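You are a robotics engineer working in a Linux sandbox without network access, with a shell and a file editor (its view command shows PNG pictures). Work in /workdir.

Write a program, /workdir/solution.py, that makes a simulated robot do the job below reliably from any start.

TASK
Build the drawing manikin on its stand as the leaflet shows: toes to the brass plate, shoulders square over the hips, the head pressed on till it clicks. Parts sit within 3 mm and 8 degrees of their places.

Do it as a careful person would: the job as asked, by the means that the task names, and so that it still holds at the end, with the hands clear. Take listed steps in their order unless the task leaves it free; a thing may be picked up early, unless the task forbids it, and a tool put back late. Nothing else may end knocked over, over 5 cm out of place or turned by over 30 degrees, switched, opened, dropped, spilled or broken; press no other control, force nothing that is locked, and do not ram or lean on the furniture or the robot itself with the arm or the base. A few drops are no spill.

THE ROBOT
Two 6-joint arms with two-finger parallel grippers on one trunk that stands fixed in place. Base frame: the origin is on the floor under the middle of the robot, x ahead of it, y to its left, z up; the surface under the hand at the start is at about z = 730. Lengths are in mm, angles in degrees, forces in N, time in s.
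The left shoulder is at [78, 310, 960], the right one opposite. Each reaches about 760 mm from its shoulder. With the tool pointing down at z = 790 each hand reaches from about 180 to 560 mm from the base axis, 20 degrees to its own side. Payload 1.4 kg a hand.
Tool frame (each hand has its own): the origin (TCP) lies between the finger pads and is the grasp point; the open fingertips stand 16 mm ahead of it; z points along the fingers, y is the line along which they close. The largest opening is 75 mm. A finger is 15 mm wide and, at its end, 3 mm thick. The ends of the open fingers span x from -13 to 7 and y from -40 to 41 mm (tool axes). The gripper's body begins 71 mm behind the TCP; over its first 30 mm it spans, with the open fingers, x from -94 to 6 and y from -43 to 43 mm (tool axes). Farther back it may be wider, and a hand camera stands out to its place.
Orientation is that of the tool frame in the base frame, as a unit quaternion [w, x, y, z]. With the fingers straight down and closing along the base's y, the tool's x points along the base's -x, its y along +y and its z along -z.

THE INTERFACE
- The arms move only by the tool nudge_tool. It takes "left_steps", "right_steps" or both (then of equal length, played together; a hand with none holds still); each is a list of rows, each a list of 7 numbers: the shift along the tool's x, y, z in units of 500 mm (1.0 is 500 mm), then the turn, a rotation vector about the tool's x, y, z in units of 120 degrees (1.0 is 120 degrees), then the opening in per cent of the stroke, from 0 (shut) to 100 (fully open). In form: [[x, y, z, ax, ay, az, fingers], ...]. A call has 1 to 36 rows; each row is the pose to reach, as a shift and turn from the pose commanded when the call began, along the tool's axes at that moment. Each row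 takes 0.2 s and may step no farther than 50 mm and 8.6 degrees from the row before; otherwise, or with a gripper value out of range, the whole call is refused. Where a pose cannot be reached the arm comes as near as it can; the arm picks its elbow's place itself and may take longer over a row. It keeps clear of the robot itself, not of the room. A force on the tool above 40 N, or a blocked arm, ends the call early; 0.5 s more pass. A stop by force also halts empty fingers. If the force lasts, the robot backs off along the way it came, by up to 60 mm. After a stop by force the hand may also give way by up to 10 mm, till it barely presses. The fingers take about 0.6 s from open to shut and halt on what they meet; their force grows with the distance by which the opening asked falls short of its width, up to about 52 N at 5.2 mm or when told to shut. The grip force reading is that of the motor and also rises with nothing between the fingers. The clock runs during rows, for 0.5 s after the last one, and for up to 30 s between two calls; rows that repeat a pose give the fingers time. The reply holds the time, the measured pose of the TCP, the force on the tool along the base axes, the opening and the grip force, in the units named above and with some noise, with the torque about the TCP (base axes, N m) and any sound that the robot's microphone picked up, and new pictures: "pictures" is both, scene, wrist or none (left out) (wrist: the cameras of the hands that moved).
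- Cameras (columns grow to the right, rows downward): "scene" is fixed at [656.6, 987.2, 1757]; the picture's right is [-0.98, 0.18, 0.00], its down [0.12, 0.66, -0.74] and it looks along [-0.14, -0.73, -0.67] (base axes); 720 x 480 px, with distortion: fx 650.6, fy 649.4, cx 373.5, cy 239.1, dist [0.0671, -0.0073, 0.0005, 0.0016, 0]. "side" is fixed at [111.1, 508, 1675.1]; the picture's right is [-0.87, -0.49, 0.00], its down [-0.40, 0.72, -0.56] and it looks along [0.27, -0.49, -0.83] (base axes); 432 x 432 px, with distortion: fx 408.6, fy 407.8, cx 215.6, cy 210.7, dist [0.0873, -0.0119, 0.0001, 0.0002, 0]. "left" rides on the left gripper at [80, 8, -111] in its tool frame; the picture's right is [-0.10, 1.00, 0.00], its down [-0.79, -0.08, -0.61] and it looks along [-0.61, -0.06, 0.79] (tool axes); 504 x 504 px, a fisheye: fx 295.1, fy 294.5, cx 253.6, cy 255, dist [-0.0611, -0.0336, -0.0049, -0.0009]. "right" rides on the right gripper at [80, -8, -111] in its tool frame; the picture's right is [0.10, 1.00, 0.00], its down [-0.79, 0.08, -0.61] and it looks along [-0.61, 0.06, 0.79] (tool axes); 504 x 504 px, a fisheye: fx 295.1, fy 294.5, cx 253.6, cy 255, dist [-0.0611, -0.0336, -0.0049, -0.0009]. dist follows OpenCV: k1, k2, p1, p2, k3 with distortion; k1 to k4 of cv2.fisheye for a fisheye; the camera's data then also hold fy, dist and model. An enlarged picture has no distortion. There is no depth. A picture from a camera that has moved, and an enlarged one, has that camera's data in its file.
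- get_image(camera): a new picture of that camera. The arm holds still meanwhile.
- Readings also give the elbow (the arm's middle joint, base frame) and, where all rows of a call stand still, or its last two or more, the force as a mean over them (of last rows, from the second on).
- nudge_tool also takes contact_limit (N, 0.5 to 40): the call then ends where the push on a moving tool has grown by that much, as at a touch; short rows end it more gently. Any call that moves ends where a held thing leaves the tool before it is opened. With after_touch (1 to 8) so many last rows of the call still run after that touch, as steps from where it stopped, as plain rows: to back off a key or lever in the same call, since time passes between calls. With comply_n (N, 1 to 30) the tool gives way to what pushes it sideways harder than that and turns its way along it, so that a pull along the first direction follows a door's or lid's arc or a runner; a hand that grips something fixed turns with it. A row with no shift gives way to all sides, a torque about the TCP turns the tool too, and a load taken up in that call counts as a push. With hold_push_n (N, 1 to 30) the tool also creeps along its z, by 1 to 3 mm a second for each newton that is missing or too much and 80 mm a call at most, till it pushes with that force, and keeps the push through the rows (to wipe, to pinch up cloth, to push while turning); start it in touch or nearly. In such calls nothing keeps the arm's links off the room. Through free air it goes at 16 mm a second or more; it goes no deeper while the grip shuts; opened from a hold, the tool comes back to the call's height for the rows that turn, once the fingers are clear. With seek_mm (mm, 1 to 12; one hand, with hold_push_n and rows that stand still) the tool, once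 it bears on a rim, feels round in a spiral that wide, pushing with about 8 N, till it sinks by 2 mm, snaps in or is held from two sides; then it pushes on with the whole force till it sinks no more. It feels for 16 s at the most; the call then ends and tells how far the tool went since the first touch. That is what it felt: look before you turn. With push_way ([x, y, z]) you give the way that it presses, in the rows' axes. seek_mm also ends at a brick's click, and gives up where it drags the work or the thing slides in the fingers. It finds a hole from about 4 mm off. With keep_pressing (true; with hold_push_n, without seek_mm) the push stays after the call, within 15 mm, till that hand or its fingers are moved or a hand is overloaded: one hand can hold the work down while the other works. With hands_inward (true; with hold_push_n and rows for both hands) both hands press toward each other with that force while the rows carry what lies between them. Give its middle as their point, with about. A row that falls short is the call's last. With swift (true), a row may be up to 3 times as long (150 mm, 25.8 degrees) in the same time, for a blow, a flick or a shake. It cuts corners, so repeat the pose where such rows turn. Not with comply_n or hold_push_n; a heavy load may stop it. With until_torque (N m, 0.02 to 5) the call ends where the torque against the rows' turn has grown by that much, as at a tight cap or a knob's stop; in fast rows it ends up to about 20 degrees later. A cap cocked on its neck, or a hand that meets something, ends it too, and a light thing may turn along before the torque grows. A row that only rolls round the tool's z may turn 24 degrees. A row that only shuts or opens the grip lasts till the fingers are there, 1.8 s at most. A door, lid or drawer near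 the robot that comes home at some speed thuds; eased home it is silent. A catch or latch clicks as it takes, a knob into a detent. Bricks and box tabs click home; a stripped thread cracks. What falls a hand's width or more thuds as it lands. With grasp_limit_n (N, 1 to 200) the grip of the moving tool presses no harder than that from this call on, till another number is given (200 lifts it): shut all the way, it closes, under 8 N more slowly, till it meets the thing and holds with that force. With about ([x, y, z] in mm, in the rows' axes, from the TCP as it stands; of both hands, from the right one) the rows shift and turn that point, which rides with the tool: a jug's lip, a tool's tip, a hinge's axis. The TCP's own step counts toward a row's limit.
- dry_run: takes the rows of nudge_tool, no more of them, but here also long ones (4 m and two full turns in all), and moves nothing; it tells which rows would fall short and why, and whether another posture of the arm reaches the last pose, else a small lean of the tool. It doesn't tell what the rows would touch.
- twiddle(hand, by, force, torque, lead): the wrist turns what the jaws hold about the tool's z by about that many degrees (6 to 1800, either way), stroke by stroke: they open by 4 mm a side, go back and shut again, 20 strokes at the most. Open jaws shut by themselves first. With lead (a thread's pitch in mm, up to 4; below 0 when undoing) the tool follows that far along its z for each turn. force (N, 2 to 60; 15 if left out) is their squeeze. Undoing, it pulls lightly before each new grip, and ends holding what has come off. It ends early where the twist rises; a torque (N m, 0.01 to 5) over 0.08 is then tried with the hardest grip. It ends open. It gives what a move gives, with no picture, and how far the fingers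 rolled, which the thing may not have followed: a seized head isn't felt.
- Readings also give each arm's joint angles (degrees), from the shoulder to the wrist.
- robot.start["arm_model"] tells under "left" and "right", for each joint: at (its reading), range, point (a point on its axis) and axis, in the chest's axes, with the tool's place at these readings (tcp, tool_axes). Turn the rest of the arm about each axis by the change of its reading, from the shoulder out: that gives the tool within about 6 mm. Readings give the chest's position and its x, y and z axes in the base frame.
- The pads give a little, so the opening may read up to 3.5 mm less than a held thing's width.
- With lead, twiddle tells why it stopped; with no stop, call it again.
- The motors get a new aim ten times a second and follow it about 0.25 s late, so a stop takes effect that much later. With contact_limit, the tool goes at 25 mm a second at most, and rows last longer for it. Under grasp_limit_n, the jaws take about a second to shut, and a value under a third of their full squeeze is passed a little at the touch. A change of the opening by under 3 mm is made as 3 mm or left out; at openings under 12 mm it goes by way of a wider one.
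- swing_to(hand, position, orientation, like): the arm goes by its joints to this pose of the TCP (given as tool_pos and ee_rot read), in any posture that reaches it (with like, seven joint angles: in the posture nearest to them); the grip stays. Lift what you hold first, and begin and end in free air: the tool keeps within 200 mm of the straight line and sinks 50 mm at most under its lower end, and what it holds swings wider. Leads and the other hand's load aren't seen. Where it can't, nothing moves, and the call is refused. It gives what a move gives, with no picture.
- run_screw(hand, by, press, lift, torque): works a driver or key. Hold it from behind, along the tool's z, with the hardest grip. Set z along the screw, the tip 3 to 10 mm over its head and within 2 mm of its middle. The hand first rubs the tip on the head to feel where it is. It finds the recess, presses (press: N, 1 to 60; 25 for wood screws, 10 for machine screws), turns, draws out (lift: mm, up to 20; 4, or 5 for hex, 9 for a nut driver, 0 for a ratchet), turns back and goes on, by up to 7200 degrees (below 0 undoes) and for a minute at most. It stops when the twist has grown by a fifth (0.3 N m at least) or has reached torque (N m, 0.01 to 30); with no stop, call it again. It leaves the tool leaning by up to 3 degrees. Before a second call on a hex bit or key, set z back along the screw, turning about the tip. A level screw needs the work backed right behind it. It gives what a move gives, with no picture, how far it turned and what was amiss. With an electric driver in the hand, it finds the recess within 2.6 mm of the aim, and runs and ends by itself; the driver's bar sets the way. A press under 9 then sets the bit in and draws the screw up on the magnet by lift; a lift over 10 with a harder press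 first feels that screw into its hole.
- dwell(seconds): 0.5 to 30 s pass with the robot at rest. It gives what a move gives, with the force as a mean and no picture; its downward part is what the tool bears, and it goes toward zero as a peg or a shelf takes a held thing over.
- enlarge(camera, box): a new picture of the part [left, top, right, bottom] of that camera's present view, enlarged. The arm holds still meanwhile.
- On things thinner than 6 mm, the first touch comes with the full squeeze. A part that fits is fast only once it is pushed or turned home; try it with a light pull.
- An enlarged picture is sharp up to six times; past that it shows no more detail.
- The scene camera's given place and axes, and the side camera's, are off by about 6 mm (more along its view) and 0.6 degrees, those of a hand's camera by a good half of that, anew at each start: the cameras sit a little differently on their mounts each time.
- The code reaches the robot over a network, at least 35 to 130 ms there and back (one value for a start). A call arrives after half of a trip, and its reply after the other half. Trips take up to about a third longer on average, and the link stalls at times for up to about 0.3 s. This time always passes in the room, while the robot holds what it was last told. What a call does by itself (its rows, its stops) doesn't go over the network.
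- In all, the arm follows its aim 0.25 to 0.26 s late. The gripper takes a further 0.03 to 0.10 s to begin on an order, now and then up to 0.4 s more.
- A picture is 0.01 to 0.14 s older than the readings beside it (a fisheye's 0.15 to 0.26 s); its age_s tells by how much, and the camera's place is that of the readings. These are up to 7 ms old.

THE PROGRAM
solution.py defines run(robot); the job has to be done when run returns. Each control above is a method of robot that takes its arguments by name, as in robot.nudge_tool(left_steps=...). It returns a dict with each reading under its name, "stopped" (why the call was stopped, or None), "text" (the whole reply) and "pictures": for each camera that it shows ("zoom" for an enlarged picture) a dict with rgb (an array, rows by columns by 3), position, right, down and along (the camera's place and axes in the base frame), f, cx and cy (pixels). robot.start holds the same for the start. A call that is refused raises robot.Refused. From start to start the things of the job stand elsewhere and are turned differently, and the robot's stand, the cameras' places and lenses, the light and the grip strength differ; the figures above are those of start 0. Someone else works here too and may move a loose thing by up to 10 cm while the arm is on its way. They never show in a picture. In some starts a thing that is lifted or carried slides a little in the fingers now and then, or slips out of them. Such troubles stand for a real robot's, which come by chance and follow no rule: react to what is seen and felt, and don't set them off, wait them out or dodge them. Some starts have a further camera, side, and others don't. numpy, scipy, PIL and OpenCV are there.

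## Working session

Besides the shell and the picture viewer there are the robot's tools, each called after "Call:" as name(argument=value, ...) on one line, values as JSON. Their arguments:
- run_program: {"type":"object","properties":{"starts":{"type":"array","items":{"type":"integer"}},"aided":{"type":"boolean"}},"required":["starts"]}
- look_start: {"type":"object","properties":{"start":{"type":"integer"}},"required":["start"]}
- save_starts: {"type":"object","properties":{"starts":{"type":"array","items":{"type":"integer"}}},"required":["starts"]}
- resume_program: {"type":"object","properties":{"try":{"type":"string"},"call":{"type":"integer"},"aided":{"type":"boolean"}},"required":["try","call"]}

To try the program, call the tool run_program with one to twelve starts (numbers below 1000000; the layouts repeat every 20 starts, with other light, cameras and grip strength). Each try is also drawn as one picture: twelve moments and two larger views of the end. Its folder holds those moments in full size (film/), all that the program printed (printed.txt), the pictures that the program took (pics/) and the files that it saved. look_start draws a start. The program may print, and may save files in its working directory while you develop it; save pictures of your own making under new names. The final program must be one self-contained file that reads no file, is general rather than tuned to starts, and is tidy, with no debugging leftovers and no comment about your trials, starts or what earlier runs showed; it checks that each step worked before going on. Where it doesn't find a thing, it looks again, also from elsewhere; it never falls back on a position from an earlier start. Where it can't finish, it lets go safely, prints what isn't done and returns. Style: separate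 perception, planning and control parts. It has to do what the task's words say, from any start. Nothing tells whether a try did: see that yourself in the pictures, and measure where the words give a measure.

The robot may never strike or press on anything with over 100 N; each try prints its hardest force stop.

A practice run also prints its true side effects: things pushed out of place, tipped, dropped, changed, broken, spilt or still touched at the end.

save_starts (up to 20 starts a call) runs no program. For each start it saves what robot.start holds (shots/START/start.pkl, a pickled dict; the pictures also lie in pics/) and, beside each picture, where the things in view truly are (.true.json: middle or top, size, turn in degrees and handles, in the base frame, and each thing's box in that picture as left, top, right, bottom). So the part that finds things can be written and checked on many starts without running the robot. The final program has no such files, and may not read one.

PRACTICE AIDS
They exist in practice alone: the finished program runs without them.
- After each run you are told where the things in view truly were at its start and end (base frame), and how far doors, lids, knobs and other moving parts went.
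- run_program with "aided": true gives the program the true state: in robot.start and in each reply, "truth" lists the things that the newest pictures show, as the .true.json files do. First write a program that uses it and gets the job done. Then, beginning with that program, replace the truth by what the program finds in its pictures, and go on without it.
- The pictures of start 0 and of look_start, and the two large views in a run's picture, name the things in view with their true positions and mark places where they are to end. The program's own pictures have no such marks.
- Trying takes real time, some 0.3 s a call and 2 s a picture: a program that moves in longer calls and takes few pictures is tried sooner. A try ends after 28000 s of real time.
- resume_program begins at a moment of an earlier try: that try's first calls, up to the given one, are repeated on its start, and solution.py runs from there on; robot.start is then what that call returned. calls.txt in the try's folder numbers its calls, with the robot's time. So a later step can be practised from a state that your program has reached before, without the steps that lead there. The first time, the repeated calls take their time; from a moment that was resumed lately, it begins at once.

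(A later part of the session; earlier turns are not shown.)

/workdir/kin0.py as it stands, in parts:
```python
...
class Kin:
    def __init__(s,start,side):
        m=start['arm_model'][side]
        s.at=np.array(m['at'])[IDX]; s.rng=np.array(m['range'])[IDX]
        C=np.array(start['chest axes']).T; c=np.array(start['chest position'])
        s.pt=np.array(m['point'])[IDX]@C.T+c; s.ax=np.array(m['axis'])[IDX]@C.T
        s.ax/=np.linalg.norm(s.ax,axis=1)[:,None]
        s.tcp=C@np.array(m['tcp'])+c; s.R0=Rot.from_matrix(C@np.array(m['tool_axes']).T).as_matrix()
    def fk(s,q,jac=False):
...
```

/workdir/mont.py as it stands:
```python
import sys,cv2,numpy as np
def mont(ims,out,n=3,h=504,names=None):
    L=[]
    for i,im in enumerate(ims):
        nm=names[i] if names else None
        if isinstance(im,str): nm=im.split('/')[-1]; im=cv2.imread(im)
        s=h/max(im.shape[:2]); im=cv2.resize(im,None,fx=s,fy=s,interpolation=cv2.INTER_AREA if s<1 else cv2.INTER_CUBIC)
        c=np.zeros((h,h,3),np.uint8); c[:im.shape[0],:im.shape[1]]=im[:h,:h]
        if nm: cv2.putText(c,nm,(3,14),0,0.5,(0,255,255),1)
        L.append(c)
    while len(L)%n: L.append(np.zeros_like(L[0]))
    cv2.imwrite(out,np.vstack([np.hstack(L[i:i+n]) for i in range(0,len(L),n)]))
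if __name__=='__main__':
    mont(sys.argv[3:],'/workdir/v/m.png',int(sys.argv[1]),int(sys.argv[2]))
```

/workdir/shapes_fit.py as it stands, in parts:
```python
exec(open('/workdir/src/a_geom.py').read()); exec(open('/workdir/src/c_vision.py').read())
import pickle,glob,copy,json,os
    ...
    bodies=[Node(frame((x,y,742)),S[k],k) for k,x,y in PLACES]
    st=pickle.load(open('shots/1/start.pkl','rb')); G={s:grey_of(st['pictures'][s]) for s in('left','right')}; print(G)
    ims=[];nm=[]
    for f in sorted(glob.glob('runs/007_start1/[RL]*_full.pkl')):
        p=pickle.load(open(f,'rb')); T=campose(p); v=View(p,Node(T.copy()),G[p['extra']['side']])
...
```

View /workdir/v/p.png

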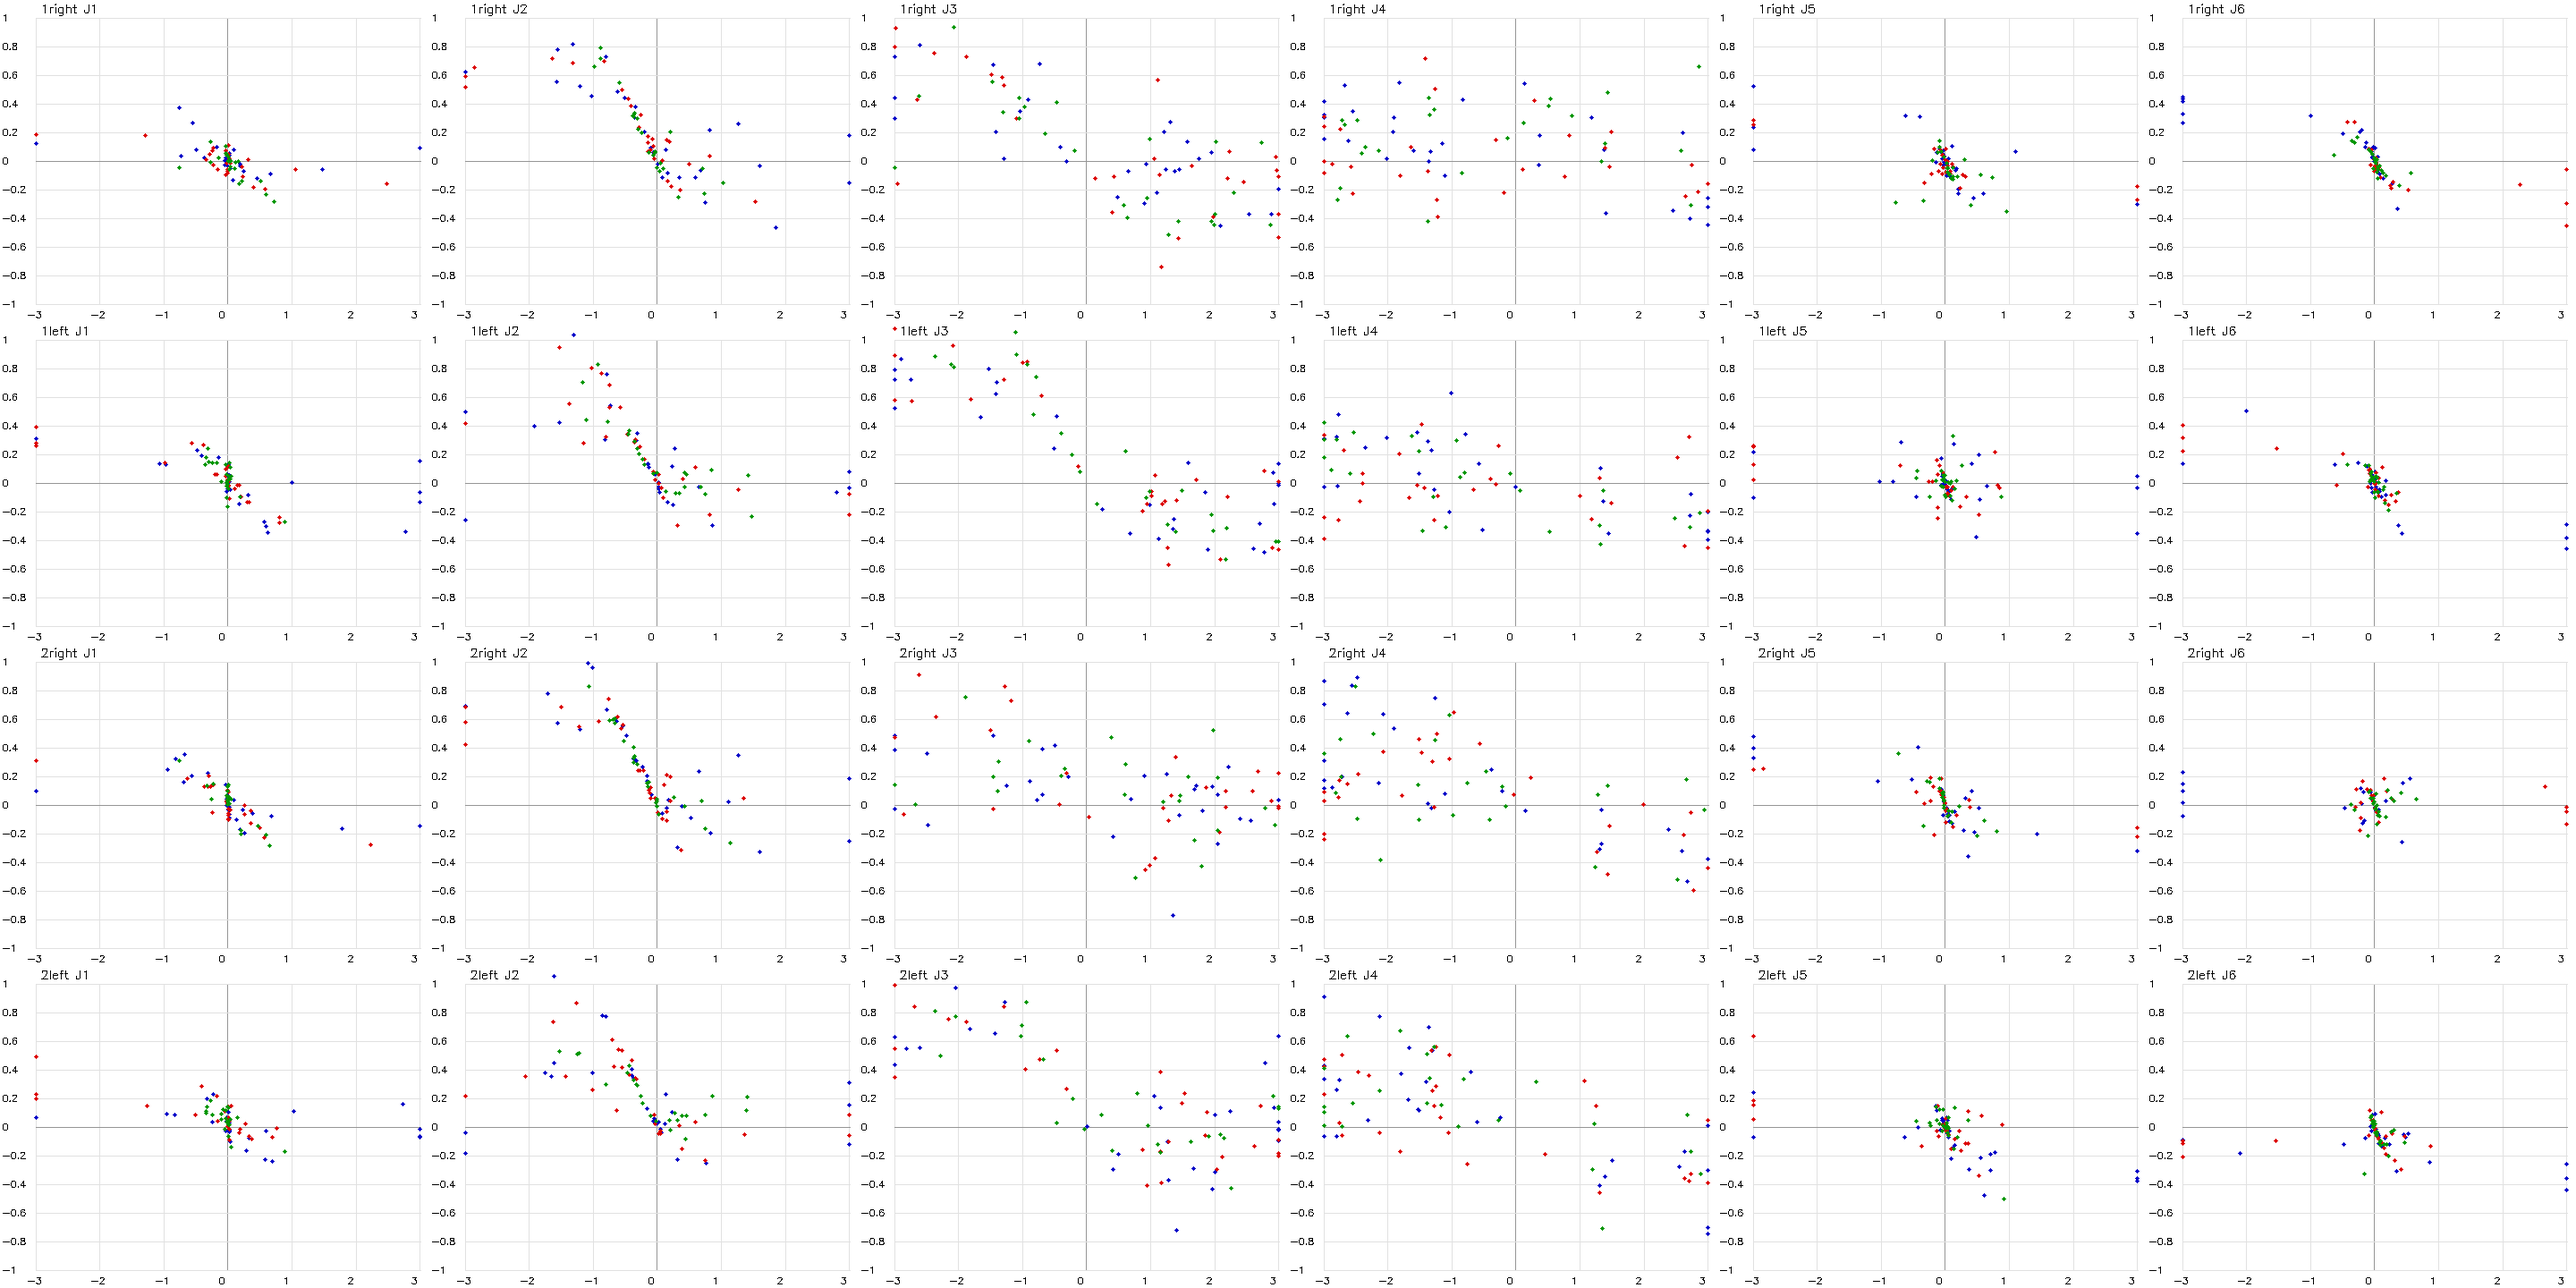

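```bash
cd /workdir; mkdir -p old; cp src/a_geom.py old/a_geom0.py; cp src/c_vision.py old/c_vision0.py
sed -i "s#/workdir/src/a_geom.py#/workdir/old/a_geom0.py#; s#/workdir/src/c_vision.py#/workdir/old/c_vision0.py#" shapes_fit.py
rm src/c_vision.py
python3 - <<'E'
import pickle,numpy as np
st=pickle.load(open('shots/1/start.pkl','rb')); print(st['arm_model']['right']); print([k for k in st])
E
cat > src/a_geom.py <<'E'
import itertools

import cv2
import numpy as np
from scipy.spatial import cKDTree
from scipy.spatial.transform import Rotation

# ======================================================================================
# Geometry. Frames are 4x4 matrices, or stacks of them; lengths in mm, angles in degrees.
# ======================================================================================

RAD = np.pi / 180
X, Y, Z = np.eye(3)
inv = np.linalg.inv


def frame(at=(0, 0, 0), turn=(0, 0, 0)):
    """The frame with this origin and rotation vector."""
    at, turn = np.broadcast_arrays(np.asarray(at, float), np.asarray(turn, float))
    T = np.zeros(at.shape[:-1] + (4, 4))
    T[..., :3, :3] = Rotation.from_rotvec(turn.reshape(-1, 3) * RAD).as_matrix().reshape(at.shape + (3,))
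    T[..., :3, 3] = at
    T[..., 3, 3] = 1
    return T


def turned(axis, angle):
    return frame(turn=np.multiply.outer(angle, axis))


def moved(axis, length):
    return frame(np.multiply.outer(length, axis))


def twist(T):
    """Shift and rotation vector of a frame."""
    turn = Rotation.from_matrix(T[..., :3, :3].reshape(-1, 3, 3)).as_rotvec(degrees=True)
    return np.concatenate([T[..., :3, 3], turn.reshape(T.shape[:-2] + (3,))], -1)


def apply(T, points):
    return np.asarray(points, float) @ T[:3, :3].T + T[:3, 3]


def origin(T):
    return T[..., :3, 3]


def norm(v):
    return np.linalg.norm(v, axis=-1)


def unit(v):
    return v / np.maximum(norm(v), 1e-9)[..., None]


def ramp(x, low, high):
    """0 at low, 1 at high."""
    return np.clip((x - low) / (high - low), 0, 1)


def adjoint(T):
    """Carries a small motion given in frame T into the frame that T is given in."""
    R = T[:3, :3]
    A = np.zeros((6, 6))
    A[:3, :3] = A[3:, 3:] = R
    A[:3, 3:] = np.cross(origin(T), R.T).T * RAD
    return A


def difference(T, goal):
    """Shift and turn, along the base axes, from a frame to a goal."""
    return np.concatenate([origin(goal) - origin(T), twist(goal @ inv(T))[..., 3:]], -1)


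def between(T, goal, shares):
    steps = np.multiply.outer(shares, difference(T, goal))
    out = frame(turn=steps[..., 3:]) @ T
    out[..., :3, 3] = origin(T) + steps[..., :3]
    return out


def heading(T):
    return np.arctan2(T[..., 1, 0], T[..., 0, 0]) / RAD


def tilt(T):
    return np.arccos(np.clip(T[..., 2, 2], -1, 1)) / RAD


def wrap(angle, period=360):
    return (angle + period / 2) % period - period / 2


E
cat > src/b_model.py <<'E'
# ======================================================================================
# Models: the shapes of the manikin's parts and of the gripper, and the arm's kinematics.
# ======================================================================================

WOOD, STEEL, WALNUT, BRASS, DARK = range(5)


class Shape:
    """A solid made of lofts, each a stack of closed rings of one material."""

    def __init__(self, *lofts):
        points, edges, sides, normals, centres, materials, skin = [], [], [], [], [], [], []
        self.cells = []
        first_point = first_face = 0
        for rings, material in lofts:
            count, around = rings.shape[:2]
            ends = [np.broadcast_to(ring.mean(0), (1, around, 3)) for ring in (rings[0], rings[-1])]
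            capped = np.concatenate([ends[0], rings, ends[1]])
            a, d = capped[:-1], capped[1:]
            b, c = np.roll(a, -1, 1), np.roll(d, -1, 1)
            normal = unit(np.cross(c - a, d - b)).reshape(-1, 3)
            centre = ((a + b + c + d) / 4).reshape(-1, 3)
            point = np.arange(count * around).reshape(count, around)
            face = np.arange((count + 1) * around).reshape(count + 1, around)
            edge = np.c_[np.r_[point.ravel(), point[:-1].ravel()],
                         np.r_[np.roll(point, -1, 1).ravel(), point[1:].ravel()]]
            side = np.c_[np.r_[face[:-1].ravel(), np.roll(face[1:-1], 1, 1).ravel()],
                         np.r_[face[1:].ravel(), face[1:-1].ravel()]]
            convex = ((centre[side[:, 1]] - centre[side[:, 0]])
                      * (normal[side[:, 1]] - normal[side[:, 0]])).sum(1) > -1e-9
            points.append(rings.reshape(-1, 3))
            edges.append(edge[convex] + first_point)
            sides.append(side[convex] + first_face)
            normals.append(normal)
            centres.append(centre)
            materials.append(np.full(convex.sum(), material))
            skin.append(capped)
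            self.cells += [(first_point + i * around, first_point + (i + 2) * around, material)
                           for i in range(count - 1)]
            first_point += point.size
            first_face += face.size
        self.points, self.edges, self.sides, self.normals, self.centres, self.materials = map(
            np.concatenate, (points, edges, sides, normals, centres, materials))
        self.middle = (self.points.max(0) + self.points.min(0)) / 2
        self.skin = np.concatenate([covering(rings) for rings in skin])


def covering(rings, spacing=4.0):
    """Points about evenly spread over a loft."""
    def filled(rows):
        longest = norm(np.diff(rows, axis=0)).max(1)
        return np.concatenate([np.linspace(a, b, int(length / spacing * 2) + 1, endpoint=False)
                               for a, b, length in zip(rows, rows[1:], longest)])

    rings = filled(rings).swapaxes(0, 1)
    points = filled(np.r_[rings, rings[:1]]).reshape(-1, 3)
    return points[np.unique(np.round(points / spacing), axis=0, return_index=True)[1]]


def loft(profile, material=WOOD, square=2.0, at=np.eye(4), around=28):
    """Rings from rows (z, radius) or (z, half depth, half width); square is the superellipse's power."""
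    profile = np.asarray(profile, float)
    angle = (np.arange(around) + 0.5) * 2 * np.pi / around
    x, y = (np.sign(f) * np.abs(f) ** (2 / square) for f in (np.cos(angle), np.sin(angle)))
    rings = np.stack([np.outer(profile[:, 1], x), np.outer(profile[:, -1], y),
                      np.outer(profile[:, 0], np.ones(around))], -1)
    return apply(at, rings), material


def ball(centre, radius, low, high, at=np.eye(4)):
    """The slice of a sphere between two heights."""
    angle = np.linspace(*np.arcsin(np.clip((np.array([low, high]) - centre) / radius, -0.995, 0.995)), 8)
    return loft(np.c_[centre + radius * np.sin(angle), radius * np.cos(angle)], at=at)


def pin(seat, length=14):
    return loft([(0, 3), (length - 1.2, 3), (length, 1.8)], STEEL, at=seat, around=16)


def block(sections, material=DARK):
    """Rectangular rings from rows (z, least x, most x, least y, most y)."""
    return np.array([[(x0, y0, z), (x1, y0, z), (x1, y1, z), (x0, y1, z)]
                     for z, x0, x1, y0, y1 in sections], float), material


class Kind:
    """A kind of part. Its origin is the mouth of its socket, z runs up the socket and x to its back.

    seats: where the next parts' origins come to lie. pin: how far the pins stand out from them.
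    period: the turn about z after which it looks the same (0 if round).
    grips: rows (height, width, directions that the hand may come from, or None for any).
    """

    def __init__(self, name, lofts, seats=(), pin_length=14, period=0, grips=()):
        self.name, self.seats, self.pin, self.period, self.grips = name, seats, pin_length, period, grips
        self.shape = Shape(*lofts, *(pin(seat, pin_length) for seat in seats if pin_length))


SHOULDERS = [frame((0, side * 39.0, 52.3), (-side * 30, 0, 0)) for side in (1, -1)]
STAND = Kind("stand", [loft([(6, 60), (17.7, 60), (22.1, 54.7)], WALNUT, around=64),
                       block([(z, -49, -37, -20, 20) for z in (22.1, 22.6)], BRASS)],
             seats=[frame((0, side * 17.7, 22.1)) for side in (1, -1)], period=360)
SHIN = Kind("shin", [loft([(0, 8.92), (15.6, 8.95), (22.3, 7.08), (40.5, 8.86), (57.9, 11.05), (70, 9.67)]),
                     ball(78.13, 9.98, 70, 86),
                     loft([(6.2, 3, 6), (7, 4.75, 7.75), (8.7, 5.5, 8.5), (29.5, 5.5, 8.5), (31.2, 4.75, 7.75),
                           (32, 3, 6)], square=5, at=frame((0, 0, 5.5), (0, -90, 0)))],
            seats=[moved(Z, 86)], period=360, grips=[(58, 22, None)])
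THIGH = Kind("thigh", [loft([(0, 9.22), (26.8, 12.05), (51.9, 13.5), (62, 11.54)]), ball(69.26, 11.64, 62, 78.4)],
             seats=[moved(Z, 78.4)], grips=[(49, 27, None)])
HIPS = Kind("hips", [loft([(0, 17.04, 29.3), (5.85, 18.46, 32.07), (15.67, 19.13, 31.13), (36.18, 14.29, 25.91)],
                          square=2.49, around=40)],
            seats=[moved(Z, 36.2)], pin_length=34, period=180,
            grips=[(16, 63, (0, 180)), (16, 38, (90, -90))])
WAIST = Kind("waist", [loft([(0, 13.17), (4.9, 15.38), (8.7, 16), (13.5, 15.36), (18.08, 13.2)])],
             seats=[moved(Z, 18.1)], pin_length=0, grips=[(11, 32, None)])
CHEST = Kind("chest", [loft([(0, 14.22, 22.8), (23.76, 18.99, 29.42), (44.78, 20.16, 31.68), (58.7, 18.17, 28.08),
                             (64.24, 8.14, 15.9)], square=2.6, around=40),
                       loft([(64.24, 7.16), (71.8, 7.16)]),
                       *(ball(0, 10.89, -10.89, 7.67, at=shoulder) for shoulder in SHOULDERS)],
             seats=[shoulder @ moved(Z, 7.67) for shoulder in SHOULDERS] + [moved(Z, 71.8)], period=180,
             grips=[(42, 40, (90, -90)), (20, 58, (0, 180))])
HEAD = Kind("head", [loft([(0, 7.07), (3.3, 9.83), (15.78, 14.41), (29.27, 16.09), (37.87, 12.74), (41.24, 8.61),
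                           (43.79, 3.18)])], grips=[(26, 32, None)])
UPPER_ARM = Kind("upper arm", [loft([(0, 8.44), (16.6, 9.78), (42.3, 8.15)]), ball(49.1, 7.96, 42.3, 55)],
                 seats=[moved(Z, 55)], grips=[(28, 19, None)])
FOREARM = Kind("forearm", [loft([(0, 7.66), (14, 8.28), (41.8, 5.94)])],
               seats=[moved(Z, 41.8)], grips=[(24, 16, None)])
HAND = Kind("hand", [loft([(0, 6.09), (4.8, 7), (15.85, 6.7)]),
                     loft([(13.85, 2.75, 6.31), (22.2, 5.12, 10.42), (34.16, 5, 10.1), (43.66, 3.17, 5.61)])],
            period=180, grips=[(28, 10, (90, -90)), (28, 21, (0, 180))])

# The gripper, in the tool's frame. Rows of the finger: z, least x, most x, thickness.
FINGER_ROWS = [(-66, -91.5, 6, 24), (-50, -63.1, 5.9, 23.5), (-35, -43.4, 5.3, 17.9), (-20, -32.3, 6, 10.7),
               (-6, -23.4, 5.5, 6.6), (6, -14.7, 6.2, 4.3), (13, -8.1, 6.8, 2.5), (15.7, -5.7, 4, 2.4)]
FINGERS = {side: Shape(block([(z, x0, x1, *sorted((side * 0.4, side * thick))) for z, x0, x1, thick in FINGER_ROWS]))
           for side in (1, -1)}
PALM = Shape(block([(z, -94, 6, -45, 45) for z in (-92, -64)]),
             loft([(-160, 31), (-92, 31)], DARK, at=moved(X, -44), around=12),
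             block([(z, -14, 66, -9, 9) for z in (-117, -105)]),
             block([(z, 66, 96, -22, 22) for z in (-127, -97)]))
STROKE = 75.0


class Linkage:
    """The six joints of one arm. Every method also takes stacks of joint angles or frames."""

    MOVING = [0, 1, 3, 4, 5, 6]

    def __init__(self, start, side):
        model = start["arm_model"][side]
        chest = frame(start["chest position"])
        chest[:3, :3] = Rotation.from_matrix(np.transpose(start["chest axes"])).as_matrix()
        self.zero, limits, points, axes = (np.array(model[key], float)[self.MOVING]
                                           for key in ("at", "range", "point", "axis"))
        self.low, self.high = limits.T
        self.points, self.axes = apply(chest, points), unit(axes @ chest[:3, :3].T)
        self.screws = np.zeros((6, 4, 4))
        self.screws[:, :3, :3] = np.cross(np.eye(3), self.axes[:, None])
        self.screws[:, :3, 3] = np.cross(self.points, self.axes)
        tool = frame(model["tcp"])
        tool[:3, :3] = Rotation.from_matrix(np.transpose(model["tool_axes"])).as_matrix()
        self.tool = chest @ tool

    def chain(self, joints):
        """The tool's frame, and a point on and the direction of each joint's axis."""
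        T = np.broadcast_to(np.eye(4), joints.shape[:-1] + (4, 4))
        points, axes = [], []
        for i, screw in enumerate(self.screws):
            points.append(T[..., :3, :3] @ self.points[i] + origin(T))
            axes.append(T[..., :3, :3] @ self.axes[i])
            angle = (joints[..., i] - self.zero[i])[..., None, None] * RAD
            T = T @ (np.eye(4) + np.sin(angle) * screw + (1 - np.cos(angle)) * (screw @ screw))
        return T @ self.tool, np.stack(points, -2), np.stack(axes, -2)

    def pose(self, joints):
        return self.chain(joints)[0]

    def jacobian(self, joints, point=(0, 0, 0)):
        """How a point of the tool shifts and turns, along the base axes, per degree of each joint."""
        T, points, axes = self.chain(joints)
        arm = origin(T @ frame(point))[..., None, :] - points
        return np.concatenate([np.cross(axes, arm) * RAD, axes], -1).swapaxes(-1, -2)

    def load(self, joints):
        """Roughly the torque (N m) that the arm's own weight puts on each joint."""
        T, points, axes = self.chain(joints)
        masses = np.array([0, 0.45, 0.5, 0.4, 0.35, 0.7])
        centres = points.copy()
        centres[..., 1:3, :] = (points[..., 1:3, :] + points[..., 2:4, :]) / 2
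        centres[..., 5, :] = origin(T @ frame((-44, 0, -100)))
        carried = np.triu(np.ones((6, 6))) * masses
        moments = carried @ centres - carried.sum(1)[:, None] * points
        return (np.cross(moments, -9.81e-3 * Z) * axes).sum(-1)

    def solve(self, goal, seed, rounds=25):
        """Joint angles that bring the tool to the goal, and by how much they miss it."""
        joints = np.array(np.broadcast_to(seed, goal.shape[:-2] + (6,)))
        weight = np.array([1, 1, 1, 4, 4, 4])
        for _ in range(rounds):
            error = difference(self.pose(joints), goal) * weight
            if np.abs(error).max() < 2e-3:
                break
            J = self.jacobian(joints) * weight[:, None]
            Jt = J.swapaxes(-1, -2)
            step = np.linalg.solve(Jt @ J + 0.02 * np.eye(6), Jt @ error[..., None])[..., 0]
            step /= np.maximum(np.abs(step).max(-1, keepdims=True) / 20, 1)
            joints = np.clip(joints + step, self.low, self.high)
        return joints, norm(error)


E
cat > src/c_vision.py <<'E'
# ======================================================================================
# Perception 1: finding the outlines of known shapes in a picture.
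# ======================================================================================


def chroma(rgb):
    """How warm and how red a colour is, whatever its brightness."""
    log = np.log(rgb + 4)
    return np.stack([log[..., 0] - log[..., 2], log[..., 0] - log[..., 1]], -1)


def sample(image, uv):
    flat = np.ascontiguousarray(uv.reshape(len(uv), -1, 2), np.float32)
    out = cv2.remap(image, flat, None, cv2.INTER_LINEAR, borderMode=cv2.BORDER_REPLICATE)
    return out.reshape(uv.shape[:-1] + image.shape[2:])


def camera_frame(picture):
    T = frame(picture["position"])
    T[:3, :3] = Rotation.from_matrix(np.c_[picture["right"], picture["down"], picture["along"]]).as_matrix()
    return T


class Lens:
    def __init__(self, picture):
        self.focal = np.array([picture["f"], picture.get("fy", picture["f"])])
        self.centre = np.array([picture["cx"], picture["cy"]])
        self.fisheye = np.asarray(picture["dist"]) if picture.get("model") == "fisheye" else None
        self.size = np.array(picture["rgb"].shape[1::-1])

    def bend(self, angle):
        return angle * np.polyval(np.r_[self.fisheye[::-1], 1], angle ** 2)

    def project(self, points):
        """Pixels of points in the camera's frame."""
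        if self.fisheye is None:
            flat = points[..., :2] / np.maximum(points[..., 2:], 1e-3)
        else:
            off = np.maximum(norm(points[..., :2]), 1e-9)
            flat = points[..., :2] * (self.bend(np.minimum(np.arctan2(off, points[..., 2]), 1.25)) / off)[..., None]
        return flat * self.focal + self.centre

    def sees(self, uv, margin=4):
        inside = ((uv > margin) & (uv < self.size - 1 - margin)).all(-1)
        if self.fisheye is not None:
            inside &= norm(uv - self.centre) < 0.92 * self.focal[0] - margin
        return inside


class View:
    """A picture, the camera that took it, and how much each pixel looks like each material."""

    def __init__(self, picture, camera, grey):
        self.lens, self.camera = Lens(picture), camera
        self.rgb = cv2.GaussianBlur(picture["rgb"].astype(np.float32), (0, 0), 0.7)
        smooth = cv2.GaussianBlur(self.rgb, (0, 0), 0.8)
        warm, red = np.moveaxis(chroma(smooth) - np.float32(grey), -1, 0)
        hue = red - 0.39 * warm
        self.looks = {
            WOOD: ramp(warm, 0.18, 0.45) * ramp(hue, 0.13, 0.06) * ramp(hue, -0.17, -0.11),
            WALNUT: ramp(warm, 0.0, 0.2) * ramp(hue - 0.04 * warm, -0.01, 0.04),
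            BRASS: ramp(warm, 0.3, 0.5) * ramp(hue, -0.02, -0.1),
            DARK: -1.5 * np.log(np.minimum(smooth.mean(-1), 130) + 4),
        }


class Contour:
    """Points of one body's visible outline, in its own frame and in the picture, with outward normals."""

    def __init__(self, view, body, material, point, uv, normal):
        self.view, self.body = view, body
        self.material, self.point, self.uv, self.normal = material, point, uv, normal

    def motion(self):
        """The points' pixels now, and how far they go along their normals as the body moves."""
        T = inv(self.view.camera.pose) @ self.body.pose
        seen = apply(T, self.point)
        uv = self.view.lens.project(seen)
        slope = np.stack([((self.view.lens.project(seen + d) - uv) * self.normal).sum(1)
                          for d in np.eye(3) * 0.01], 1) / 0.01 @ T[:3, :3]
        return uv, np.c_[slope, np.cross(self.point, slope) * RAD]

    def best_shift(self, reach):
        """The shift in the picture that lays the outline best on the edges of its materials."""
        pick = np.linspace(0, len(self.uv) - 1, min(len(self.uv), 200)).astype(int)
        material, uv, normal = self.material[pick], self.uv[pick], self.normal[pick]
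        step = max(1.5, reach / 14)
        ticks = np.arange(-np.ceil(reach / step), np.ceil(reach / step) + 1) * step
        shifts = np.stack(np.meshgrid(ticks, ticks), -1).reshape(-1, 2)
        score = np.zeros(len(shifts))
        gap = 1.5 + step
        for kind in set(material) & set(self.view.looks):
            image = cv2.GaussianBlur(self.view.looks[kind], (0, 0), 0.5 * step)
            rows = material == kind
            at = uv[rows, None] + shifts
            edge = sample(image, at - gap * normal[rows, None]) - sample(image, at + gap * normal[rows, None])
            score += (edge * self.view.lens.sees(at, 0)).sum(0)
        score = (score + 1) * (1 - 0.2 * (norm(shifts) / reach) ** 2)
        return shifts[score.argmax()]

    def seek(self, reach, shift=(0, 0)):
        """Finds where along each normal the material ends, and how clear that edge is (0 to 1)."""
        view, normal, half = self.view, self.normal, 4
        steps = np.arange(-reach - half, reach + half + 1)
        line = (self.uv + shift)[:, None] + steps[None, :, None] * normal[:, None]
        lines = [line + side * (normal[:, ::-1] * [1, -1])[:, None] for side in (-1.2, 0, 1.2)]
        colour = sum(sample(view.rgb, part) for part in lines) / 3
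        look = np.zeros(colour.shape[:2])
        for kind in set(self.material) & set(view.looks):
            rows = self.material == kind
            look[rows] = sum(sample(view.looks[kind], part[rows]) for part in lines) / 3
        width = 2 * reach + 1
        inside = sum(look[:, i:i + width] for i in range(half - 1)) / (half - 1)
        outside = sum(look[:, i:i + width] for i in range(half + 2, 2 * half + 1)) / (half - 1)
        inside[self.material == STEEL] = 0.42
        jump = norm(colour[:, half + 1:half + 1 + width] - colour[:, half - 1:half - 1 + width])
        jump /= jump.max(1, keepdims=True) + 1e-6
        offsets = steps[half:-half]
        best = ((inside - outside) * (0.5 + 0.5 * jump) * (1 - 0.3 * (offsets / (reach + 1)) ** 2)).argmax(1)
        rows = np.arange(len(best))
        near = colour[rows[:, None], best[:, None] + np.arange(2 * half + 1)]
        contrast = near[:, -2:].mean(1) - near[:, :2].mean(1)
        slope = np.maximum((np.diff(near, axis=1) * unit(contrast)[:, None]).sum(-1), 0) ** 2
        fine = slope @ (np.arange(2 * half) - half + 0.5) / (slope.sum(1) + 1e-9)
        self.reach = reach
        self.edge = self.uv + shift + (offsets[best] + fine)[:, None] * normal
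        self.clear = (ramp((inside - outside)[rows, best], 0.25, 0.6) * ramp(norm(contrast), 5, 14)
                      * view.lens.sees(self.edge))


def contours(view, bodies, wanted, spacing=4.0):
    """The outlines of the wanted bodies, less what is hidden or stands before the same material."""
    lens = view.lens
    labels = np.full(lens.size[::-1], -1, np.int16)
    depths = np.full(lens.size[::-1], 1e6, np.float32)
    shown, cells = [], []
    for index, body in enumerate(bodies):
        T = inv(view.camera.pose) @ body.pose
        points = apply(T, body.shape.points)
        uv = np.clip(lens.project(points), -2e4, 2e4)
        ahead = points[:, 2] > 0.2 * norm(points)
        if not ahead.any() or (uv[ahead].max(0) < 0).any() or (uv[ahead].min(0) > lens.size).any():
            continue
        if body in wanted:
            shown.append((index, body, T, uv, ahead))
        for start, stop, material in body.shape.cells:
            if ahead[start:stop].all():
                depth = norm(points[start:stop].mean(0)) + {WALNUT: 60, DARK: -22}.get(material, 0)
                cells.append((depth, index * 8 + material, uv[start:stop]))
    for depth, label, uv in sorted(cells, key=lambda cell: -cell[0]):
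        hull = cv2.convexHull(np.round(uv * 8).astype(np.int32))
        cv2.fillConvexPoly(labels, hull, label, shift=3)
        cv2.fillConvexPoly(depths, hull, float(depth), shift=3)
    found = []
    for index, body, T, uv, ahead in shown:
        material, point, at, normal = rim(body.shape, T, lens, uv, ahead, spacing)
        inner, outer, farther = (tuple(np.clip(np.round(at + step * normal), 0, lens.size - 1).astype(int).T[::-1])
                                 for step in (-1.5, 2.5, 5))
        keep = lens.sees(at, 6) & (labels[inner] == index * 8 + material)
        for beyond in (outer, farther):
            keep &= (depths[beyond] > depths[inner]) & ((labels[beyond] < 0) | (labels[beyond] % 8 != material))
        keep &= (labels[outer] // 8 != index) | (material == BRASS) | (material == STEEL)
        if keep.sum() >= 6:
            found.append(Contour(view, body, material[keep], point[keep], at[keep], normal[keep]))
    return found


def rim(shape, T, lens, uv, ahead, spacing):
    """Evenly spaced points on the edges at which a shape turns away from the camera."""
    facing = ((origin(inv(T)) - shape.centres) * shape.normals).sum(1) > 0
    edge = np.flatnonzero((facing[shape.sides[:, 0]] != facing[shape.sides[:, 1]]) & ahead[shape.edges].all(1))
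    ends = shape.edges[edge]
    length = np.minimum(norm(uv[ends[:, 1]] - uv[ends[:, 0]]), 1500) + 1e-6
    total = np.cumsum(length)
    spots = np.arange(spacing / 2, length.sum(), spacing)
    which = np.minimum(np.searchsorted(total, spots), len(edge) - 1)
    share = (1 - (total[which] - spots) / length[which])[:, None]
    edge, ends = edge[which], ends[which]
    start, stop = shape.points[ends[:, 0]], shape.points[ends[:, 1]]
    point = start + (stop - start) * share
    at = lens.project(apply(T, point))
    normal = unit(lens.project(apply(T, point + 0.01 * (stop - start))) - at)[:, ::-1] * [1, -1]
    outward = lens.project(apply(T, point + 0.1 * shape.normals[shape.sides[edge]].sum(1))) - at
    return shape.materials[edge], point, at, normal * np.sign((normal * outward).sum(1))[:, None]


E
cat > src/d_belief.py <<'E'
# ======================================================================================
# Perception 2: one Kalman filter over the parts' poses and the errors of arms and cameras.
# ======================================================================================


class Node:
    """A frame that hangs on a parent: at its rest pose, but for an error that the filter estimates."""

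    size = 6

    def __init__(self, parent=None, rest=np.eye(4), shape=None):
        self.parent, self.rest, self.shape = parent, rest, shape
        self.span = slice(0, 0)

    def local(self, error):
        """The pose on the parent, and how it moves with the error."""
        if not len(error):
            return self.rest, np.zeros((6, 0))
        return self.rest @ frame(error[:3], error[3:]), np.eye(6)


class Wrist(Node):
    """The tool as the joints give it, each of them off by an offset and by its sag under load."""

    size = 12

    def __init__(self, linkage):
        super().__init__()
        self.linkage, self.joints = linkage, linkage.zero

    def local(self, error):
        load = self.linkage.load(self.joints)
        joints = self.joints + error[:6] + error[6:] * load
        T = self.linkage.pose(joints)
        J = np.kron(np.eye(2), T[:3, :3].T) @ self.linkage.jacobian(joints)
        return T, np.c_[J, J * load]


class Belief:
    def __init__(self):
        self.nodes, self.state, self.spread = [], np.zeros(0), np.zeros((0, 0))

    def add(self, node, doubt=None):
        """Takes a node in; without a doubt (standard deviations of its error) it is rigid on its parent."""
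        if doubt is not None:
            node.span = slice(len(self.state), len(self.state) + node.size)
            self.state = np.pad(self.state, (0, node.size))
            self.spread = np.pad(self.spread, (0, node.size))
            self.spread[node.span, node.span] = np.diag(np.square(doubt))
        self.nodes.append(node)
        self.refresh()
        return node

    def refresh(self):
        """Gives each node its pose in the base frame, and its slope: how that moves with the state."""
        done = set()

        def settle(node):
            if node in done:
                return
            done.add(node)
            local, own = node.local(self.state[node.span])
            node.pose, node.slope = local, np.zeros((6, len(self.state)))
            if node.parent is not None:
                settle(node.parent)
                node.pose, node.slope = node.parent.pose @ local, adjoint(inv(local)) @ node.parent.slope
            node.slope[:, node.span] += own

        for each in self.nodes:
            settle(each)

    def fade(self, node, doubt, keep=0.0):
        """Keeps only a share of what is known of a node's error, and tops its doubt up again."""
        keep = np.broadcast_to(keep, node.size)
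        self.state[node.span] *= keep
        self.spread[node.span] *= keep[:, None]
        self.spread[:, node.span] *= keep
        self.spread[node.span, node.span] += np.diag((1 - keep ** 2) * np.square(doubt))
        self.refresh()

    def blur(self, node, doubt):
        """Allows for a motion of the node that was not seen."""
        self.spread[node.span, node.span] += np.diag(np.square(doubt))

    def hang(self, node, parent, rest, doubt):
        node.parent, node.rest = parent, rest
        self.fade(node, doubt)

    def relative(self, node, other):
        """How a node moves with the state as seen from another, in its own axes."""
        return node.slope - adjoint(inv(node.pose) @ other.pose) @ other.slope

    def doubt(self, node, other):
        slope = self.relative(node, other)
        return np.sqrt(np.abs(np.diag(slope @ self.spread @ slope.T)))

    def fit(self, views, wanted, rounds=5):
        """Lays the wanted bodies' outlines on the pictures' edges; tells how well each of them matches."""
        bodies = [node for node in self.nodes if node.shape is not None]
        start, prior = self.state.copy(), self.spread
        for turn in range(rounds):
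            found = [contour for view in views for contour in contours(view, bodies, wanted)]
            for contour in found:
                rows = contour.motion()[1] @ self.relative(contour.body, contour.view.camera)
                play = 3 * np.sqrt(np.quantile(((rows @ prior) * rows).sum(1), 0.8))
                shift = contour.best_shift(min(play, 70)) if turn == 0 and play > 7 else (0, 0)
                contour.seek(int(max(3, min(play + 2, 14) * 0.72 ** turn)), shift)
                contour.offset = ((contour.edge - contour.uv - shift) * contour.normal).sum(1)
            for _ in range(3):
                H, g = np.zeros_like(prior), np.zeros_like(start)
                for contour in found:
                    slope = self.relative(contour.body, contour.view.camera)
                    information, pull = evidence(contour)
                    H += slope.T @ information @ slope
                    g += slope.T @ pull
                spread = np.linalg.solve(np.eye(len(start)) + prior @ H, prior)
                self.state = start + spread @ (g + H @ (self.state - start))
                self.refresh()
                for contour in found:
                    contour.offset = ((contour.edge - contour.motion()[0]) * contour.normal).sum(1)
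        self.spread = (spread + spread.T) / 2
        self.found = found
        return {body: match([contour for contour in found if contour.body is body]) for body in wanted}


def evidence(contour):
    """What a contour's edges tell about a small motion of its body, as information and pull.

    Stray edges count little, and so do errors that the whole outline shares: a shift or a swelling.
    """
    uv, rows = contour.motion()
    offset = ((contour.edge - uv) * contour.normal).sum(1)
    pixels_per_mm = np.median(norm(rows[:, :3]))
    noise = max(np.hypot(0.35, 0.1 * pixels_per_mm), (contour.reach - 2) / 4)
    weight = contour.clear / (1 + (contour.offset / (1.5 * noise)) ** 2) / noise ** 2 * min(1, 2 / pixels_per_mm)
    rows = np.c_[rows, contour.normal, contour.material != STEEL, contour.material == STEEL]
    H, g = rows.T @ (rows * weight[:, None]), rows.T @ (weight * offset)
    shared = np.hypot([0.1, 0.1, 0.2, 0.5], np.array([0.04, 0.04, 0.05, 0.1]) * pixels_per_mm)
    lean = H[:6, 6:] @ inv(H[6:, 6:] + np.diag(shared ** -2.0))
    return H[:6, :6] - lean @ H[6:, :6], g[:6] - lean @ g[6:]


def match(found):
    """The share of a body's outline that lies on clear edges (0 if too little of it is in view)."""
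    hits = [(contour.clear * (np.abs(contour.offset) < 2))[contour.material != STEEL] for contour in found]
    hits = np.concatenate(hits + [np.zeros(0)])
    return hits.sum() / max(len(hits), 20)


ON_BOARD = np.array([1, 1, 0.1, 0.1, 0.1, 2])
ON_PIN = np.array([0.2, 0.2, 0.1, 0.5, 0.5, 3])
IN_HAND = np.array([1.5, 1.5, 1.5, 2.5, 2.5, 2.5])
TOOL_PLAY = np.array([0.7, 0.7, 0.7, 0.25, 0.25, 0.25])


class Part(Node):
    def __init__(self, kind, parent, rest):
        super().__init__(parent, rest, kind.shape)
        self.kind = kind

    def unsure(self, doubt):
        """The doubt without the turn that a round part does not show."""
        return doubt * [1, 1, 1, 1, 1, self.kind.period > 0]


class Hand:
    """Where one arm's tool, fingers and camera truly are."""

    def __init__(self, belief, start, side):
        self.belief, self.side = belief, side
        self.linkage = Linkage(start, side)
        picture = start["pictures"][side]
        self.lens = Lens(picture)
        self.grey = chroma(picture["rgb"][440:500, 200:300].reshape(-1, 3).mean(0))
        self.wrist = belief.add(Wrist(self.linkage), [1, 1, 1, 1.5, 1.5, 1.5, 0, 0.08, 0.2, 0.5, 0.5, 0])
        self.tool = belief.add(Node(self.wrist, shape=PALM), TOOL_PLAY)
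        self.fingers = [belief.add(Node(self.tool, shape=shape)) for shape in FINGERS.values()]
        self.wrist.joints = self.read(start)
        mount = inv(self.linkage.pose(self.joints)) @ camera_frame(picture)
        self.camera = belief.add(Node(self.tool, mount), [3, 3, 3, 0.35, 0.35, 0.35])
        self.held = None
        self.take(start)

    @property
    def joints(self):
        return self.wrist.joints

    def read(self, reply):
        """The joint angles, refined by the tool's pose, which is read more finely."""
        coarse = np.array(reply[self.side + "_joint angles"])[Linkage.MOVING]
        T = frame(reply[self.side + "_tool_pos"])
        T[:3, :3] = Rotation.from_quat(np.roll(reply[self.side + "_ee_rot"], -1)).as_matrix()
        weight = 1 / np.array([0.04] * 3 + [0.04] * 3)
        J = self.linkage.jacobian(coarse) * weight[:, None]
        error = difference(self.linkage.pose(coarse), T) * weight
        return coarse + np.linalg.solve(J.T @ J + np.eye(6) / 0.03 ** 2, J.T @ error)

    def take(self, reply):
        """Follows the readings of a reply."""
        joints = self.read(reply)
        travel = np.abs(joints - self.joints).max()
        self.wrist.joints = joints
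        self.width = reply[self.side + "_gripper_width"]
        for finger, side in zip(self.fingers, FINGERS):
            finger.rest = moved(Y, side * self.width / 2)
        self.belief.fade(self.tool, TOOL_PLAY, np.exp(-travel / 30))

    def true_joints(self, joints):
        error = self.belief.state[self.wrist.span]
        return joints + error[:6] + error[6:] * self.linkage.load(joints)

    def solve(self, goal, seed):
        """The joint readings at which the tool truly is at the goal, and by how much they miss it."""
        joints, miss = self.linkage.solve(goal @ inv(self.tool.pose) @ self.wrist.pose, self.true_joints(seed))
        return 2 * joints - self.true_joints(joints), miss

    def view(self, picture):
        return View(picture, self.camera, self.grey)

    def frame_around(self, points, margin=10):
        """The square of the camera's picture that holds these points."""
        uv = self.lens.project(apply(inv(self.camera.pose), points))
        low, high = np.clip(uv.min(0), 40, self.lens.size - 40), np.clip(uv.max(0), 40, self.lens.size - 40)
        half = np.clip((high - low).max() / 2 + margin, 42, 190)
        middle = np.clip((low + high) / 2, half, self.lens.size - half)
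        return [int(value) for value in np.r_[middle - half, middle + half]]


E
cat > dev.py <<'E'
import glob,pickle,os,sys,json,time,copy
for f in sorted(glob.glob('/workdir/src/*.py')): exec(compile(open(f).read(),f,'exec'))
from mont import mont
np.set_printoptions(precision=2,suppress=True,linewidth=200)
exec(open('/workdir/devlib.py').read())
E
cat > devlib.py <<'E'
PLACES=[(SHIN,555,136),(THIGH,555,199),(UPPER_ARM,455,136),(FOREARM,455,201),(HAND,455,266),(HIPS,555,276),(WAIST,373,171),(SHIN,555,-94),(THIGH,555,-157),(UPPER_ARM,455,-94),(FOREARM,455,-159),(HAND,455,-224),(CHEST,555,-264),(HEAD,373,-129),(STAND,520,21)]
def overlay(view,found,scale=2,gain=1.3):
    im=cv2.resize(np.clip(view.rgb[:,:,::-1]*gain,0,255).astype(np.uint8),None,fx=scale,fy=scale,interpolation=cv2.INTER_CUBIC)
    for c in found:
        if c.view is not view: continue
        uv=c.motion()[0]
        for u,cl,off in zip(uv,c.clear,c.offset):
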